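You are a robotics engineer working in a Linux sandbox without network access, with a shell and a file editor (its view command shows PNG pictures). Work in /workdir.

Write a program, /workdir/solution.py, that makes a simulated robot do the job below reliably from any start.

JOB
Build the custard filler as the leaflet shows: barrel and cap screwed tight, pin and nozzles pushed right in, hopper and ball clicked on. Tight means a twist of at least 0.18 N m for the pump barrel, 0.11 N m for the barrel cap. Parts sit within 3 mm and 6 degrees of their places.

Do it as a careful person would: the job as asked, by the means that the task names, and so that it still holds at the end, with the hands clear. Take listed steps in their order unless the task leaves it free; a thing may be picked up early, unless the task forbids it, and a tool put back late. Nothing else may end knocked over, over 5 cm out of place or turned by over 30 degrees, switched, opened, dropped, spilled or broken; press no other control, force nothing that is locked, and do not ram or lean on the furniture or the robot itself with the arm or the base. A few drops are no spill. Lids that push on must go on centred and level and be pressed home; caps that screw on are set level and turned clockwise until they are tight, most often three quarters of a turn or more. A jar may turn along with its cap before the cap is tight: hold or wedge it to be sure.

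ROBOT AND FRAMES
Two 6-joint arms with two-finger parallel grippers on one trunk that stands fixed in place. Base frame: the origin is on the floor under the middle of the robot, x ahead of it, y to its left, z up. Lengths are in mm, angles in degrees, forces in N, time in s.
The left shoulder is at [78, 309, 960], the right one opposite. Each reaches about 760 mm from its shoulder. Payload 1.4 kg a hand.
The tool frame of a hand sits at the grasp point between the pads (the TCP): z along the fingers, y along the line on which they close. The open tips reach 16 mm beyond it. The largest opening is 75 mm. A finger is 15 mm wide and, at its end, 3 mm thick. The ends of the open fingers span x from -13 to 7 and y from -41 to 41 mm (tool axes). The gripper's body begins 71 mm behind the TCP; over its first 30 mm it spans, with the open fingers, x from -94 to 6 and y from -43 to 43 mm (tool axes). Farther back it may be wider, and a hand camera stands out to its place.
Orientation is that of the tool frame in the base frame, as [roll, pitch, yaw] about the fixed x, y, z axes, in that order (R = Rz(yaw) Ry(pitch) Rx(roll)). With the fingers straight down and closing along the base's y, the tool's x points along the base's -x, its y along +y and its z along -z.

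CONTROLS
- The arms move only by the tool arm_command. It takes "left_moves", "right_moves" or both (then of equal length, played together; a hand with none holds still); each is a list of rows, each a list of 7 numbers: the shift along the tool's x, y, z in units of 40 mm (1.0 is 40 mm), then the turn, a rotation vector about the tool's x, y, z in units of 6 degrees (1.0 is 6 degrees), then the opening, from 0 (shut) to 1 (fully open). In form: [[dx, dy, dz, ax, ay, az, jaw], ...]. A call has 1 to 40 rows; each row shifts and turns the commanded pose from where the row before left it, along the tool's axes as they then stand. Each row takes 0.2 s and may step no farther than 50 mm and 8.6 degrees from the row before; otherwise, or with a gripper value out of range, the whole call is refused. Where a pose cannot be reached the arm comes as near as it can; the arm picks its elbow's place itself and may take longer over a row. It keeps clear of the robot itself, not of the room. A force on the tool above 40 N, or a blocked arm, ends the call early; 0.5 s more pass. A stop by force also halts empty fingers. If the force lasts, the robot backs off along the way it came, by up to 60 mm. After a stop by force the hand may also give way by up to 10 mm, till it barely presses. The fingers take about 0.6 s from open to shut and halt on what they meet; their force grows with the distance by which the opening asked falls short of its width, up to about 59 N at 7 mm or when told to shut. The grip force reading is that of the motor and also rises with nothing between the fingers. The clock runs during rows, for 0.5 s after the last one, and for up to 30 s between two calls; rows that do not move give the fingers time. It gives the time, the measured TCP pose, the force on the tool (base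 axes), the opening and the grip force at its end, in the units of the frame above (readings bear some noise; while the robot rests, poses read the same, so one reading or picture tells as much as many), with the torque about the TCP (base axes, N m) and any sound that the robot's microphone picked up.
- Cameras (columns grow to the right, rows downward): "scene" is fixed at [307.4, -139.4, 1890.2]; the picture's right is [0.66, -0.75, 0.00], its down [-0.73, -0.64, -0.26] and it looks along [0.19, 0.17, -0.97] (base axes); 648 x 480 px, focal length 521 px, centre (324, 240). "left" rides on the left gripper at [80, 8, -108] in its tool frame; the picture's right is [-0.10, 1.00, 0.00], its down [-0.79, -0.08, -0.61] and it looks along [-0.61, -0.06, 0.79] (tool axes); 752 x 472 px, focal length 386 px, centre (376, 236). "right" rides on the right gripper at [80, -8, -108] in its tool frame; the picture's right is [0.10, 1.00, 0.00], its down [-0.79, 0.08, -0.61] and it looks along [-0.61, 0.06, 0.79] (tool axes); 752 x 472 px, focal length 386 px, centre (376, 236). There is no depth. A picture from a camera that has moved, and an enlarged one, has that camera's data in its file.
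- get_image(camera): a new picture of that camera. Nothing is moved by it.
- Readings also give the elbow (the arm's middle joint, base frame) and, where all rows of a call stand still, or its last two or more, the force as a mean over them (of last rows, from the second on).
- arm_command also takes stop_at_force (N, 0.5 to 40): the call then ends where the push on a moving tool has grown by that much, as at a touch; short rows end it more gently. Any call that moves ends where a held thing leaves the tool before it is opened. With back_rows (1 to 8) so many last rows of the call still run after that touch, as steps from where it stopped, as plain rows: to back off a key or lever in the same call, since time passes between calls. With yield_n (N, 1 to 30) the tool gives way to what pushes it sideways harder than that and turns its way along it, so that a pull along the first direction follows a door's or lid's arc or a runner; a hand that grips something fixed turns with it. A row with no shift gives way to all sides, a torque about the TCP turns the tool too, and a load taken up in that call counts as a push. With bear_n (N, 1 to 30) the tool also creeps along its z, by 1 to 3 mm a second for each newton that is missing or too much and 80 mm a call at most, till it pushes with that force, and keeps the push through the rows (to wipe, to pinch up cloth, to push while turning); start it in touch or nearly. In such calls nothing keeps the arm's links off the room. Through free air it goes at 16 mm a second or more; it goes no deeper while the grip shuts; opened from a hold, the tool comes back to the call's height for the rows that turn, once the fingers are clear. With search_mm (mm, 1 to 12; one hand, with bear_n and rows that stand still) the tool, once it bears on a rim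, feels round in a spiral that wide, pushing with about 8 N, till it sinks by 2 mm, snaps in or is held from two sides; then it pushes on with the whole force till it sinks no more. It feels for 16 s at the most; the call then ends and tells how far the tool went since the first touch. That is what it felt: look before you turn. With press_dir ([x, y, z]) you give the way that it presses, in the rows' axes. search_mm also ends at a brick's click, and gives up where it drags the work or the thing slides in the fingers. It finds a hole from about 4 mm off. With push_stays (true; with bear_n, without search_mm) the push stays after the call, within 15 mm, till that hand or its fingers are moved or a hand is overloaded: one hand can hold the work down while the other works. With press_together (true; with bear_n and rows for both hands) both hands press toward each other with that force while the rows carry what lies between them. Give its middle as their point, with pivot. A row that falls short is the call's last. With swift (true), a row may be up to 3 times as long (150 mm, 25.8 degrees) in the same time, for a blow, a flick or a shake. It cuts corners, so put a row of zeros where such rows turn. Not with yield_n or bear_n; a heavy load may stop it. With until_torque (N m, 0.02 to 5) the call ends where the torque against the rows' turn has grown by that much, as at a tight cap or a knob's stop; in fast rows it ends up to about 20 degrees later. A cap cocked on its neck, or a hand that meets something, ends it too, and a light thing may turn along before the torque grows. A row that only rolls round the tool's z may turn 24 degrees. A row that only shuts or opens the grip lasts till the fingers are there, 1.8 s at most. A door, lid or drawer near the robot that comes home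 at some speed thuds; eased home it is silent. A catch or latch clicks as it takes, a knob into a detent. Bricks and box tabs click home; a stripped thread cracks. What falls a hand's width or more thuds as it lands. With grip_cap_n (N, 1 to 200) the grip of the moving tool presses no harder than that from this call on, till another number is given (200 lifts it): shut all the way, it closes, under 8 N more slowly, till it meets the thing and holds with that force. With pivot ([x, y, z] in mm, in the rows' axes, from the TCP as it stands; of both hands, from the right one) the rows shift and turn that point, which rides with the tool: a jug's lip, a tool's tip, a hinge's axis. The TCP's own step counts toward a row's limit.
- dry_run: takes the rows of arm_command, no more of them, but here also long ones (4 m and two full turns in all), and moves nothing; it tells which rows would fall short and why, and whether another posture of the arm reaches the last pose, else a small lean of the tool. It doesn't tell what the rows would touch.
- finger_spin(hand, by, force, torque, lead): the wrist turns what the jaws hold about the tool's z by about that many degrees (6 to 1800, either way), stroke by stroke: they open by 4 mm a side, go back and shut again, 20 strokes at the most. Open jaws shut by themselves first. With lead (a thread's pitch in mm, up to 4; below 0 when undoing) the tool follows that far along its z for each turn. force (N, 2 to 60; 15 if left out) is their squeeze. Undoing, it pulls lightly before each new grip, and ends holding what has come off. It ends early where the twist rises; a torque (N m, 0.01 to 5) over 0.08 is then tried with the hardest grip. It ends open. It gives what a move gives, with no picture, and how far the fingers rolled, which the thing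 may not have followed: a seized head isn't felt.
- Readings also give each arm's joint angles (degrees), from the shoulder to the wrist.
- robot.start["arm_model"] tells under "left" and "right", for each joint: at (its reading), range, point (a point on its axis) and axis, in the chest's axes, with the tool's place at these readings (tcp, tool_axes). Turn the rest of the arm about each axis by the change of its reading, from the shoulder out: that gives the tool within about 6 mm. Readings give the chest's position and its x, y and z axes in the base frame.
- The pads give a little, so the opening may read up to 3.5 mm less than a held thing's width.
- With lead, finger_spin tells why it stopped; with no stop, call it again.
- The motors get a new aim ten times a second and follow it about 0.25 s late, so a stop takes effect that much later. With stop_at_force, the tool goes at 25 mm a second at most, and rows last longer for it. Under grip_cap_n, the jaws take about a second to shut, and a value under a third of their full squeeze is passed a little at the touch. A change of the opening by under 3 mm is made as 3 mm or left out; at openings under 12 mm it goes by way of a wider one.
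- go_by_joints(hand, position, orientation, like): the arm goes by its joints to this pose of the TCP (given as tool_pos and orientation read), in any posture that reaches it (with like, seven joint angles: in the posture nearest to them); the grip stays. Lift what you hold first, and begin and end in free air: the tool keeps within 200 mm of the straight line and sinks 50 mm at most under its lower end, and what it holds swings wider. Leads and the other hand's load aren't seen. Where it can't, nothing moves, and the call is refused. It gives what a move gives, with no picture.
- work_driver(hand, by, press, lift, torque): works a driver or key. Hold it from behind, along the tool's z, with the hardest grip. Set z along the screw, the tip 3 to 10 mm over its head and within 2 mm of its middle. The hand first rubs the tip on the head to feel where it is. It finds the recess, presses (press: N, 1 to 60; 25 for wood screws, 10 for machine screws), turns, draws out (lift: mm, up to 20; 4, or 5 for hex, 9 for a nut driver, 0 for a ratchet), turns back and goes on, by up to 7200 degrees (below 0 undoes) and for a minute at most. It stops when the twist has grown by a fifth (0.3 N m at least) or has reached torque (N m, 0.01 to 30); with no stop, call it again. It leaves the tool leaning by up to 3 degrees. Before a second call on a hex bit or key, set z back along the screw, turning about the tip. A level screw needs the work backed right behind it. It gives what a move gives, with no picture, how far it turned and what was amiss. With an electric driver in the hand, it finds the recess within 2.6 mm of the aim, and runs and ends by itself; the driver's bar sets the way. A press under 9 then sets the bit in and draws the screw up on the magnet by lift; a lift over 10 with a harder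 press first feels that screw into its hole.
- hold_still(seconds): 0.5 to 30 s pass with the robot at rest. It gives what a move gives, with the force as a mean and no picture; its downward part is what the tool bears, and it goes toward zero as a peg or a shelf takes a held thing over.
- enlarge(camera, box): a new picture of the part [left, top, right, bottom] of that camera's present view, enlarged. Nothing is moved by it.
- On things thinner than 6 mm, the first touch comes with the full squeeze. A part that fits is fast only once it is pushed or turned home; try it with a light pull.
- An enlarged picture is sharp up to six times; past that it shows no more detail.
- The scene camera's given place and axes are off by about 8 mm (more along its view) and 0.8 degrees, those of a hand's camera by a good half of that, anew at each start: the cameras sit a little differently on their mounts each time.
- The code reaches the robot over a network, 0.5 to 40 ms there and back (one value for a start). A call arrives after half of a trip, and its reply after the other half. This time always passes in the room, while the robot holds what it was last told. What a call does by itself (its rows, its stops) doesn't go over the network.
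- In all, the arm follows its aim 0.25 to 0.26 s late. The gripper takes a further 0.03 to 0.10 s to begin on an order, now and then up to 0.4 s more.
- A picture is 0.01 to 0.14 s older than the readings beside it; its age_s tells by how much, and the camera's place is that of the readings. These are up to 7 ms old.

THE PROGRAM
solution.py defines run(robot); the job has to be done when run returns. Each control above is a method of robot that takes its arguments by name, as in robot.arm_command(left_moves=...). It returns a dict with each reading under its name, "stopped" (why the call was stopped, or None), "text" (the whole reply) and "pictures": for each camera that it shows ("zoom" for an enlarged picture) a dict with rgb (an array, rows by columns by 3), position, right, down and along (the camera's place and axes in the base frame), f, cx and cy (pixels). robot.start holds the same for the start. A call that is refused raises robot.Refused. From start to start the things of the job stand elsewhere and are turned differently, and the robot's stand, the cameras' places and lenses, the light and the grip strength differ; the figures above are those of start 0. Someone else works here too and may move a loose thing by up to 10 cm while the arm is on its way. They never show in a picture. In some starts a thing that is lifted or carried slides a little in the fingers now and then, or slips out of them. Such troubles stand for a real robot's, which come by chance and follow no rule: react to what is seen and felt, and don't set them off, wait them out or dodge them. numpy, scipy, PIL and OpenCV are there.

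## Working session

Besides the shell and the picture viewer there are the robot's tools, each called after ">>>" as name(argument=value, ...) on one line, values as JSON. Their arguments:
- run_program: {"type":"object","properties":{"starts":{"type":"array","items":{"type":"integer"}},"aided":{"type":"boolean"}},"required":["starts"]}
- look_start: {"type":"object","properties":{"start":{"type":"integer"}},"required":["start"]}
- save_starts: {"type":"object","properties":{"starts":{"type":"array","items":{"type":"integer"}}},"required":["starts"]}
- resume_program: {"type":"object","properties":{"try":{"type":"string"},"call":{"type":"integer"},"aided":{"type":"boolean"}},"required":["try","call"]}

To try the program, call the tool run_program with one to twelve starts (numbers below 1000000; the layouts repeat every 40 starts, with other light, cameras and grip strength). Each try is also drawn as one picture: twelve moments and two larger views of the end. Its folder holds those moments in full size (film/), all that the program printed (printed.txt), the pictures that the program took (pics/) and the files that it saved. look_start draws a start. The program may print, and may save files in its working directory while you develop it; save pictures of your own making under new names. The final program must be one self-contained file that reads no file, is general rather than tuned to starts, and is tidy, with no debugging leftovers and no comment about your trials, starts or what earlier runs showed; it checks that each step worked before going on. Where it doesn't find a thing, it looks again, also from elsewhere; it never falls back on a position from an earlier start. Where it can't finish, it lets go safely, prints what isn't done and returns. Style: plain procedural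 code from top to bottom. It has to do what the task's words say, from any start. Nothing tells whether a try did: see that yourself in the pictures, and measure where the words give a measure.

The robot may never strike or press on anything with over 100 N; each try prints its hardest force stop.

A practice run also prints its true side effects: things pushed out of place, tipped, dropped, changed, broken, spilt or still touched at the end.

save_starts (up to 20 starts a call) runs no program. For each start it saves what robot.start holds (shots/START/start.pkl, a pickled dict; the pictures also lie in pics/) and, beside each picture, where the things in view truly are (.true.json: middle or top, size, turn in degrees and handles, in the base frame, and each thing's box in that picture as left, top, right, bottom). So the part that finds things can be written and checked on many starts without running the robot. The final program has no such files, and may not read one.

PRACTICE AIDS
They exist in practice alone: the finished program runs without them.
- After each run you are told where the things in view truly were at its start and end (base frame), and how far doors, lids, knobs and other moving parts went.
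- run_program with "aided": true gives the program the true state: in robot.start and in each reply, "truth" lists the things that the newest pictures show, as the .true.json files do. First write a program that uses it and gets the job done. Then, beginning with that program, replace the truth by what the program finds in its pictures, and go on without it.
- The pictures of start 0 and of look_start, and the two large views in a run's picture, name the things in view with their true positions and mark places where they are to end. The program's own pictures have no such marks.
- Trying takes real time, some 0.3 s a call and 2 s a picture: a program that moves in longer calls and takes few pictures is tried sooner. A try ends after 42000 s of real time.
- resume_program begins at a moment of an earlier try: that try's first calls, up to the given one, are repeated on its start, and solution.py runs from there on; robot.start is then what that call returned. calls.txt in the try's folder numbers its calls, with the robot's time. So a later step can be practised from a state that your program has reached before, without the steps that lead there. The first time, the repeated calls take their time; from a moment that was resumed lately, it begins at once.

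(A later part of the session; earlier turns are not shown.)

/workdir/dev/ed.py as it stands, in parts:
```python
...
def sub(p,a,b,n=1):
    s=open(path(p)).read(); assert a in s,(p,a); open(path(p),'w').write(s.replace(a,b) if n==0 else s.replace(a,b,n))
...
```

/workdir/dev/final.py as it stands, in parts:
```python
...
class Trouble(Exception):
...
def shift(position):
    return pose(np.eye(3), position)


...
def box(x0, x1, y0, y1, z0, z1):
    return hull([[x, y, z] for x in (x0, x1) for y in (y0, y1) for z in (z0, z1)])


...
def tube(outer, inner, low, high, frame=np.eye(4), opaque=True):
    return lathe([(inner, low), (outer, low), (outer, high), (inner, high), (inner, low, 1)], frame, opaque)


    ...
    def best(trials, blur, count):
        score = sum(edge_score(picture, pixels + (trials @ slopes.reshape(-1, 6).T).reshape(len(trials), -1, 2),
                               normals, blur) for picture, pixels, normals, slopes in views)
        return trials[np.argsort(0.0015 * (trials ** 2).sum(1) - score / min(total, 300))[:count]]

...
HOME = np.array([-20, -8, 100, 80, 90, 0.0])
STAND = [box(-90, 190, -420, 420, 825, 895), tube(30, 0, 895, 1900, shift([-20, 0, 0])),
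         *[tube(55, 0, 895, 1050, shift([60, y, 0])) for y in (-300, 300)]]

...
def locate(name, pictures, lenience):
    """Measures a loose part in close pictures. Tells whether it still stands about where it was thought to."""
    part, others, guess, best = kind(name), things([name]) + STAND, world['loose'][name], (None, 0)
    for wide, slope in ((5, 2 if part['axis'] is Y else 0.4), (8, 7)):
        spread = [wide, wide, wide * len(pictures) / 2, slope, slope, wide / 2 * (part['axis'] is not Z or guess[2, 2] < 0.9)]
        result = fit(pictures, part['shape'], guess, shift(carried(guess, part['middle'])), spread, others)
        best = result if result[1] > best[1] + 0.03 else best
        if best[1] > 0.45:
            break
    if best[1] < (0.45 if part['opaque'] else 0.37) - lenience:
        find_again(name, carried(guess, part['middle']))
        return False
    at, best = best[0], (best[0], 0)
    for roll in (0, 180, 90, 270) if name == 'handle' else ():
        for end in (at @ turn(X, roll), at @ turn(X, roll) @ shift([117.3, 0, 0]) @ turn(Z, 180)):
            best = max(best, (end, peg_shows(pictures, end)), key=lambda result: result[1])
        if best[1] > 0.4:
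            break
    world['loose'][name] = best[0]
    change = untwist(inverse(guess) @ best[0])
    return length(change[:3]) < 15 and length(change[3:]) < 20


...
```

```bash
cd /workdir/dev; cat > e2.py <<'E'
from ed import sub
sub('d_arm.py','''STAND = [box(-90, 190, -420, 420, 825, 895), tube(30, 0, 895, 1900, shift([-20, 0, 0])),
         *[tube(55, 0, 895, 1050, shift([60, y, 0])) for y in (-300, 300)]]''','''STAND = [box(-90, 155, -436, 436, 793, 865), box(-90, 190, -420, 420, 825, 895),
         tube(30, 0, 895, 1900, shift([-20, 0, 0])), *[tube(55, 0, 895, 1050, shift([60, y, 0])) for y in (-300, 300)]]''')
sub('g_handling.py','''    if best[1] < (0.45 if part['opaque'] else 0.37) - lenience:''','''    if best[1] < (0.45 if part['opaque'] and part['axis'] is not Y else 0.37) - lenience:''')
E
python3 e2.py; python3 build.py; cat build.py; wc final.py; awk 'length>120' final.py | wc -l; awk 'length>130' final.py | wc -l; awk 'length>140' final.py | wc -l; cat src/a_geometry.py; head -20 final.py
```

```text
import glob
s=''.join(open(f).read() for f in sorted(glob.glob('/workdir/dev/src/*.py')))
open('/workdir/dev/main.py','w').write(s)
open('/workdir/dev/final.py','w').write(''.join(l for l in s.splitlines(True) if not l.rstrip().endswith('#dev')).rstrip()+'\n')
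  2149  14983 113246 final.py
49
10
2
"""Builds the custard filler of the leaflet.

The hand cameras find each part by laying a model's edges on the picture. The same fit, with the part in the
fingers and its seat in one view, steers it in, and afterwards tells whether it is home.

Lengths are in mm, angles in degrees, forces in N and torques in N m. Poses are 4 x 4 matrices. The body's frame
has its origin on the board under the post, x toward the pump, y away from the nozzles and z up.
"""
import heapq
import itertools

import cv2
import numpy as np
from scipy.optimize import least_squares
from scipy.spatial import ConvexHull
from scipy.spatial.transform import Rotation


class Trouble(Exception):
    """Something did not go as planned."""


# ---------------------------------------------------------------- poses

X, Y, Z = np.eye(3)


def pose(rotation, position):
    result = np.zeros(np.broadcast_shapes(np.shape(rotation)[:-2], np.shape(position)[:-1]) + (4, 4))
    result[..., :3, :3], result[..., :3, 3], result[..., 3, 3] = rotation, position, 1
    return result


def shift(position):
    return pose(np.eye(3), position)


def turn(axis, angle=1.0):
    """A turn about an axis through the origin; a list of angles gives a list of poses."""
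    return pose(Rotation.from_rotvec(np.multiply.outer(angle, axis), degrees=True).as_matrix(), np.zeros(3))


def inverse(frame):
    back = np.swapaxes(frame[..., :3, :3], -1, -2)
    return pose(back, -(back @ frame[..., :3, 3:])[..., 0])


def carried(frame, points):
    """The points of a frame, given in the frame that holds it."""
    return np.asarray(points, float) @ frame[:3, :3].T + frame[:3, 3]


def twist(numbers):
    """The pose of a shift and a rotation vector."""
    return shift(numbers[:3]) @ turn(numbers[3:6])


def untwist(frame):
    return np.concatenate([frame[..., :3, 3], Rotation.from_matrix(frame[..., :3, :3]).as_rotvec(degrees=True)], -1)


def pointing(heading, tilt):
    """The tool with its fingers tilted from straight down toward a heading, the camera behind them."""
    return turn(Z, heading) @ turn(Y, 180 - tilt)


def heading_of(vector):
    return np.degrees(np.arctan2(vector[1], vector[0]))


def length(vector):
    return np.linalg.norm(vector, axis=-1)


# ---------------------------------------------------------------- shapes: lists of convex or turned solids

def hull(corners, sharp=True):
    """A convex solid with flat faces. One that is not sharp shows only the edges that lie on its silhouette."""
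    corners = np.array(corners, float)
    skin = ConvexHull(corners)
    joins = sorted((*sorted(np.delete(face, k)), i, j) for i, face in enumerate(skin.simplices)
                   for k, j in enumerate(skin.neighbors[i])
                   if j > i and skin.equations[i, :3] @ skin.equations[j, :3] < (0.97 if sharp else 0.9999))
    edges, faces = corners[np.array(joins)[:, :2]], skin.equations[np.array(joins)[:, 2:]]
    return dict(frame=np.eye(4), planes=np.unique(skin.equations.round(5), axis=0), middle=corners.mean(0), opaque=True,
                radius=length(corners - corners.mean(0)).max(), **(dict(lines=edges) if sharp else dict(folds=(edges, faces))))


def box(x0, x1, y0, y1, z0, z1):
    return hull([[x, y, z] for x in (x0, x1) for y in (y0, y1) for z in (z0, z1)])


def rounded(x, y, z, radius):
    """Points round a level rectangle from -x to x and from -y to y, with rounded corners."""
    angles = np.radians([0, 30, 60, 90])
    corner = np.c_[x - radius * (1 - np.cos(angles)), y - radius * (1 - np.sin(angles)), z + 0 * angles]
    return np.vstack([corner, corner[::-1] * [-1, 1, 1], corner * [-1, -1, 1], corner[::-1] * [1, -1, 1]])


def lathe(profile, frame=np.eye(4), opaque=True):
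    """A solid turned about z from (radius, height) corners; a third entry marks a corner that shows no edge."""
    profile = np.array([(*corner, 0)[:3] for corner in profile], float)
    section = np.vstack([profile[:, :2] + nudge for nudge in ([0, 0], [-0.01, 0], [0, 0.01])])
    section[section[:, 0] <= 0, 0] = -50
    low, high = profile[:, 1].min(), profile[:, 1].max()
    return dict(frame=frame, profile=profile, section=ConvexHull(section).equations, middle=Z * (low + high) / 2,
                radius=np.hypot(profile[:, 0].max(), (high - low) / 2), opaque=opaque)


def tube(outer, inner, low, high, frame=np.eye(4), opaque=True):
    return lathe([(inner, low), (outer, low), (outer, high), (inner, high), (inner, low, 1)], frame, opaque)


def sphere(radius, height):
    """A sphere whose middle lies on z, with a flat foot at the origin."""
    angles = np.linspace(-np.arcsin(height / radius), np.pi / 2, 12)
    return dict(lathe([(radius * np.cos(a), height + radius * np.sin(a), 1) for a in angles]), sphere=(radius, height))


def hoop(radius, wire, height):
    """A level ring of round wire; wire is the wire's radius."""
    return dict(tube(radius + wire, radius - wire, height - wire, height + wire, opaque=False), hoop=(radius, wire, height))


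def placed(shape, frame):
    return [{**solid, 'frame': frame @ solid['frame']} for solid in shape]


def distance(shape, points, far=60):
    """About how far the points lie outside a shape, up to far; below zero inside it."""
    flat = points.reshape(-1, 3)
    result = np.full(len(flat), float(far))
    for solid in shape:
        offset = flat - carried(solid['frame'], solid['middle'])
        near = np.flatnonzero(np.einsum('ij,ij->i', offset, offset) < (solid['radius'] + far) ** 2)
        local = carried(np.linalg.inv(solid['frame']), flat[near])
        if 'planes' in solid:
            outside = local @ solid['planes'][:, :3].T + solid['planes'][:, 3]
        else:
            outside = np.c_[length(local[:, :2]), local[:, 2]] @ solid['section'][:, :2].T + solid['section'][:, 2]
        result[near] = np.minimum(result[near], outside.max(1))
    return result.reshape(points.shape[:-1])


def outline(shape, eye, spacing):
    """Points along the edges of a shape as seen from eye, and the directions of those edges.

    A solid with a weight gets that many times more points.
    """
    points, directions = [np.zeros((0, 3))], [np.zeros((0, 3))]
    for solid in shape:
        frame, lines = solid['frame'], list(solid.get('lines', []))
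        local, circles, step = carried(np.linalg.inv(frame), eye), [], spacing / solid.get('weight', 1)
        if 'folds' in solid:
            edges, faces = solid['folds']
            lines.extend(edges[np.prod(faces @ [*local, 1], 1) < 0])
        elif 'sphere' in solid:
            radius, height = solid['sphere']
            sight = local - height * Z
            frame = frame @ pose(Rotation.align_vectors([sight], [Z])[0].as_matrix(), height * Z)
            circles = [(radius * np.sqrt(1 - min(1, radius ** 2 / (sight @ sight))), radius ** 2 / length(sight))]
        elif 'hoop' in solid:
            radius, wire, height = solid['hoop']
            spin = turn(Z, np.linspace(0, 360, int(2 * np.pi * radius / step) + 4)[1:])
            middles, along = radius * spin[:, :3, 0] + height * Z, spin[:, :3, 1]
            across = np.cross(along, local - middles)
            points += [carried(frame, middles + side * across / length(across)[:, None]) for side in (wire, -wire)]
            directions += [along @ frame[:3, :3].T] * 2
        elif 'profile' in solid:
            circles = [(radius, height) for radius, height, smooth in solid['profile'] if radius > 0 and not smooth]
            for (r0, z0, _), (r1, z1, _) in zip(solid['profile'], solid['profile'][1:]):
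                graze = (r0 + (r1 - r0) / (z1 - z0) * (local[2] - z0)) / length(local[:2]) if z1 > z0 + 0.3 else 1
                if abs(graze) < 1:
                    for angle in np.arctan2(local[1], local[0]) + np.array([1, -1]) * np.arccos(graze):
                        lines.append([[r * np.cos(angle), r * np.sin(angle), z] for r, z in ((r0, z0), (r1, z1))])
        for radius, height in circles:
            angles = np.linspace(0, 2 * np.pi, int(2 * np.pi * radius / step) + 4)[1:]
            cos, sin = np.cos(angles), np.sin(angles)
            points.append(carried(frame, np.c_[radius * cos, radius * sin, height + 0 * cos]))
            directions.append(np.c_[-sin, cos, 0 * cos] @ frame[:3, :3].T)
        for line in lines:
            start, end = carried(frame, line)
            count = max(1, int(length(end - start) / step))
            points.append(start + np.outer((np.arange(count) + 0.5) / count, end - start))
            directions.append(np.tile((end - start) / length(end - start), (count, 1)))
    return np.vstack(points), np.vstack(directions)


def hidden(shape, points, eye, slack):
    """Which points a shape hides from eye, when it is shrunk by slack (or grown, if that is below zero)."""
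    result = np.zeros(len(points), bool)
    span = length(eye - points)
    rays = (points - eye) / span[:, None]
    for solid in shape:
        middle = carried(solid['frame'], solid['middle']) - eye
        near = np.flatnonzero(middle @ middle - (rays @ middle) ** 2 < (solid['radius'] + 1 + 2 * abs(slack)) ** 2)
        if not solid['opaque'] or not len(near):
            continue
        back = np.linalg.inv(solid['frame'])
        p = carried(back, points[near])
        v = carried(back, eye) - p
        with np.errstate(divide='ignore', invalid='ignore'):
            if 'planes' in solid:
                speed = v @ solid['planes'][:, :3].T
                t = -(p @ solid['planes'][:, :3].T + solid['planes'][:, 3] + slack) / speed
                result[near] |= np.where(speed < 0, t, 0).max(1).clip(0) < np.where(speed >= 0, t, 1).min(1).clip(None, 1)
                continue
            first = max(6 * slack, 0) / span[near]
            for (r0, z0, _), (r1, z1, _) in zip(solid['profile'], solid['profile'][1:]):
                if z0 == z1:
                    t = (z0 - p[:, 2]) / v[:, 2]
                    r = length(p[:, :2] + t[:, None] * v[:, :2])
                    result[near] |= (t > first) & (t < 1) & (r >= min(r0, r1)) & (r < max(r0, r1) - slack)
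                    continue
                k = (r1 - r0) / (z1 - z0)
                r = r0 + k * (p[:, 2] - z0) - slack * np.sign(z1 - z0) * np.hypot(1, k)
                a = v[:, 0] ** 2 + v[:, 1] ** 2 - (k * v[:, 2]) ** 2
                b = p[:, 0] * v[:, 0] + p[:, 1] * v[:, 1] - r * k * v[:, 2]
                root = np.sqrt(b * b - a * (p[:, 0] ** 2 + p[:, 1] ** 2 - r * r))
                for t in ((-b - root) / a, (-b + root) / a):
                    z = p[:, 2] + t * v[:, 2]
                    result[near] |= (t > first) & (t < 1) & (z > min(z0, z1)) & (z < max(z0, z1))
    return result


"""Builds the custard filler of the leaflet.

The hand cameras find each part by laying a model's edges on the picture. The same fit, with the part in the
fingers and its seat in one view, steers it in, and afterwards tells whether it is home.

Lengths are in mm, angles in degrees, forces in N and torques in N m. Poses are 4 x 4 matrices. The body's frame
has its origin on the board under the post, x toward the pump, y away from the nozzles and z up.
"""
import heapq
import itertools

import cv2
import numpy as np
from scipy.optimize import least_squares
from scipy.spatial import ConvexHull
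from scipy.spatial.transform import Rotation


class Trouble(Exception):
    """Something did not go as planned."""
```

```bash
cd /workdir/dev; grep -n '.\{121,\}' src/*.py | grep -v '#dev$' | sed 's/^src\///' 
```

```text
a_geometry.py:86:                radius=length(corners - corners.mean(0)).max(), **(dict(lines=edges) if sharp else dict(folds=(edges, faces))))
a_geometry.py:122:    return dict(tube(radius + wire, radius - wire, height - wire, height + wire, opaque=False), hoop=(radius, wire, height))
a_geometry.py:206:                result[near] |= np.where(speed < 0, t, 0).max(1).clip(0) < np.where(speed >= 0, t, 1).min(1).clip(None, 1)
b_kit.py:28:        dict(hull(np.vstack([rounded(50 - k, 28.1 - k, z, 5.7 - k) for k, z in ((2.3, 0), (0, 2.3), (0, 15.8), (2.2, 18))]), False),
b_kit.py:54:        hoop(14.35, 1.16, 1.6), hoop(14.35, 1.16, 28.4), lathe([(0, 2.4), (15.3, 2.4, 1), (15.3, 27.6, 1), (0, 27.6)], opaque=False)]),
c_vision.py:45:        picture['maps'] = {0: [np.int8(100 * np.maximum(0, across[k] - 1.5 * across[k - 4]) / (across[k] + 2 * picture['grain']))
c_vision.py:49:        peaked = [cv2.GaussianBlur(m, (0, 0), blur) - cv2.blur(m, (int(8 * blur + 9) | 1,) * 2) for m in np.float32(maps[0])]
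d_arm.py:23:                      + [(-44, 0, -120, 44), (-44, 0, -166, 44), (85, 0, -114, 26), (55, 0, -128, 16), (25, 0, -138, 16)])
d_arm.py:204:    Most of a change in the lag comes from the arm's weight, which helps a joint one way as much as it hinders it the other.
d_arm.py:331:        """Whether the way climbs enough from both ends, and is clear by a margin that widens with the distance from them."""
d_arm.py:357:    """Goes to a pose of the tool, or to a posture, by a free way. The other arm goes home first, unless it has to stay."""
e_looking.py:42:    """A free pose from which the hand's camera sees a point past the fingers, from about that far and at about that tilt."""
e_looking.py:46:        eye = shift(target) @ pointing(heading, tilt - less) @ turn(Z, roll) @ shift((away + more) * np.array([0.45, 0, -0.89]))
e_looking.py:95:            errors.extend(untwist(inverse(body @ shift(BODY_MIDDLE)) @ eye @ seen @ shift(BODY_MIDDLE)) * [1, 1, 1, 5, 5, 5])
e_looking.py:109:    height = max(np.ptp(kind(name)['edges'][:, 2]) for name in SEATS if name not in {**world['loose'], **world['fitted']})
e_looking.py:186:        spread = [wide, wide, 1.5 + slope / 4, slope, slope, 0 if part['axis'] is Z and at[2, 2] > 0.9 else wide / 2 + slope]
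e_looking.py:189:            sides, spread = (0, -7, 7, -14, 14)[:3 if worths else 5], [wide, 2, 1.5 + slope / 4, slope, slope / 3, 1 + slope / 2]
e_looking.py:233:                points, _, normals = visible_edges(dict(picture, hand=[]), placed(part['shape'], shift(centre) @ facing), [], 12)
e_looking.py:258:            more = next(filter(None, (look_at(middle, *way) for way in (ways[k - 1], ways[k - 2], (300, 22, 12), (300, 22, -12)))), [])
e_looking.py:259:            results = [confirm(views_of(pictures + more, name), name, guess, 8) for guess in (at, search(more, name, True)[0])
e_looking.py:261:            best = max([best] + [(at, worth * (1 if more else 0.85)) for at, worth in results], key=lambda result: result[1])
f_planning.py:35:    'nozzle': dict(pinches=[(0, -10.5, -7)], width=19.8, squeeze=60, entry=23, lean=8, bite=0.2, play=2.6, drop=0, fit='push'),
f_planning.py:36:    'hopper': dict(pinches=[(x, 0, 86) for x in (-50.7, 50.7)], steepest=66, width=3.4, squeeze=40, entry=12.5, drop=1.5),
f_planning.py:46:RESCUES = dict(hopper=([(x, 0, 99) for x in (-50.7, 50.7)], 10), handle=([(118.3, 0, 16)], 30), collar=([(0, 0, 7)], 45),
f_planning.py:60:    ways = list(itertools.product(part['pinches'], part['headings'], range(-22 if part['axis'] is Y else -2, part['steepest'] + 1, 4)))
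f_planning.py:100:    """The tool's poses, in the body's frame, in which the free hand's shut fingers bear on some spots, and their eases."""
f_planning.py:103:    eases, overhead = (ease(OTHER[pushing_hand()], shift(np.outer(heights, Z)) @ world['body'] @ tools[:, None], 0, things())
f_planning.py:145:    worth = np.where(least > 0, least + 0.2 * (source[0] + target[0]) - kind(name)['slant'] - kind(name)['steep'] / 15, -9)
f_planning.py:168:    """For a part that lies awkwardly: chooses the first of up to three moves after which a grasp takes it to its seat."""
f_planning.py:171:    for places in (free_places(name), free_places(name, [lie for lie in part['lies'] if lie[2, 2] < 0.9], range(0, 360, 30))):
f_planning.py:204:        best = max(best, (worth if min(first, second) > 0 else -1, *choice, np.eye(4), end), key=lambda result: result[0])
f_planning.py:220:    """Chooses the hand and the grasp that can turn a fitted part farthest. Gives the tool's poses in the part's frame."""
f_planning.py:221:    post = placed([box(-24, 21, -25, 25, 61, 215)], world['body'])  # with a margin, since the body turns if it is brushed
g_handling.py:7:        spread = [wide, wide, wide * len(pictures) / 2, slope, slope, wide / 2 * (part['axis'] is not Z or guess[2, 2] < 0.9)]
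g_handling.py:78:                if tries > 1 or place is not None or length(miss) < 6 and (miss[2] > -1.8 or not name.startswith('ring')):
g_handling.py:104:    for margin, spread in ((0.015, [1, 0.5, 1, 0.7, 2, 0.7]), (0.04, [4, 0.6, 4, 2, 7, 2]), (0.06, [7, 1, 7, 4, 16, 4])):
g_handling.py:135:        eases = ease(hand, shift(np.outer([0, 30], Z)) @ (places @ inverse(grip))[:, None], part['width'] + 10, things())
g_handling.py:198:        if min(room_in_joints(joints) - 3, joints[2] - 36, clearance(hand, [joints], arms[hand]['gap'], things(), load_of(hand))[0] - 8) > 0:
g_handling.py:283:            error = untwist(inverse(offset @ tool_before(hand, name, short_of(hand, name)) @ arm['grip']) @ held_pose(hand))
g_handling.py:284:            if length(error[:3]) < (3 if upright else 2) and length(error[3:]) < 2 and short_of(hand, name) > part['entry'] + 6:
g_handling.py:335:    tool = world['body'] @ tools[np.argmax(eases - np.abs(tools[:, 0, 3] - SEATS[name][0]) / 400 - length(tools[:, :2, 2]) / 5)]
g_handling.py:341:    push(hand, tool_of(hand), carried(tool_of(hand), FINGER_CORNER), np.outer(np.linspace(2, min(30, STRAIN / give), 10), -Z))
g_handling.py:441:    tool = reach_down(hand, name, shift(spots) @ ways @ shift(-FINGER_CORNER), 2 * np.abs(ways[:, :3, 1] @ high) - ways[:, 2, 2], 39)
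g_handling.py:452:    tool = reach_down(hand, name, tools, ((tools @ [*FINGERTIP, 1])[:, :3] - level[:3, 3]) @ high / 4 - tools[:, 2, 2], 24)
g_handling.py:483:    most = {'handle': (3.3, 2.5, 4), 'tray': (4, 2.8, 2.2), 'spring': (7, 7, 12), 'piston': (5, 5, 9)}.get(name, (4, 3.6, 7) if part['fit'] == 'push' else (4, 3.5, 5))
h_job.py:12:    goal = max((world['board'] @ middle @ twist([-np.sqrt(40 ** 2 - (2.7 * yaw) ** 2), 2.7 * yaw, 0, 0, 0, -yaw]) @ inverse(middle)
h_job.py:21:            before, here, way = tool_of(hand), carried(world['body'], inlet), (world['body'] @ turn(Z, (110, 195)[corner]))[:3, 0]
h_job.py:22:            push(hand, shift((height - before[2, 3]) * Z) @ before, here, np.outer(force - np.array([2, 1, 0, 0, 0]), way) + 17 * Z)
h_job.py:76:        world['body'] = shift((moved[:3, 3] - world['board'][:3, 3]) * [1, 1, 0] + world['board'][:3, 3]) @ pose(moved[:3, :3], 0 * Z)
```

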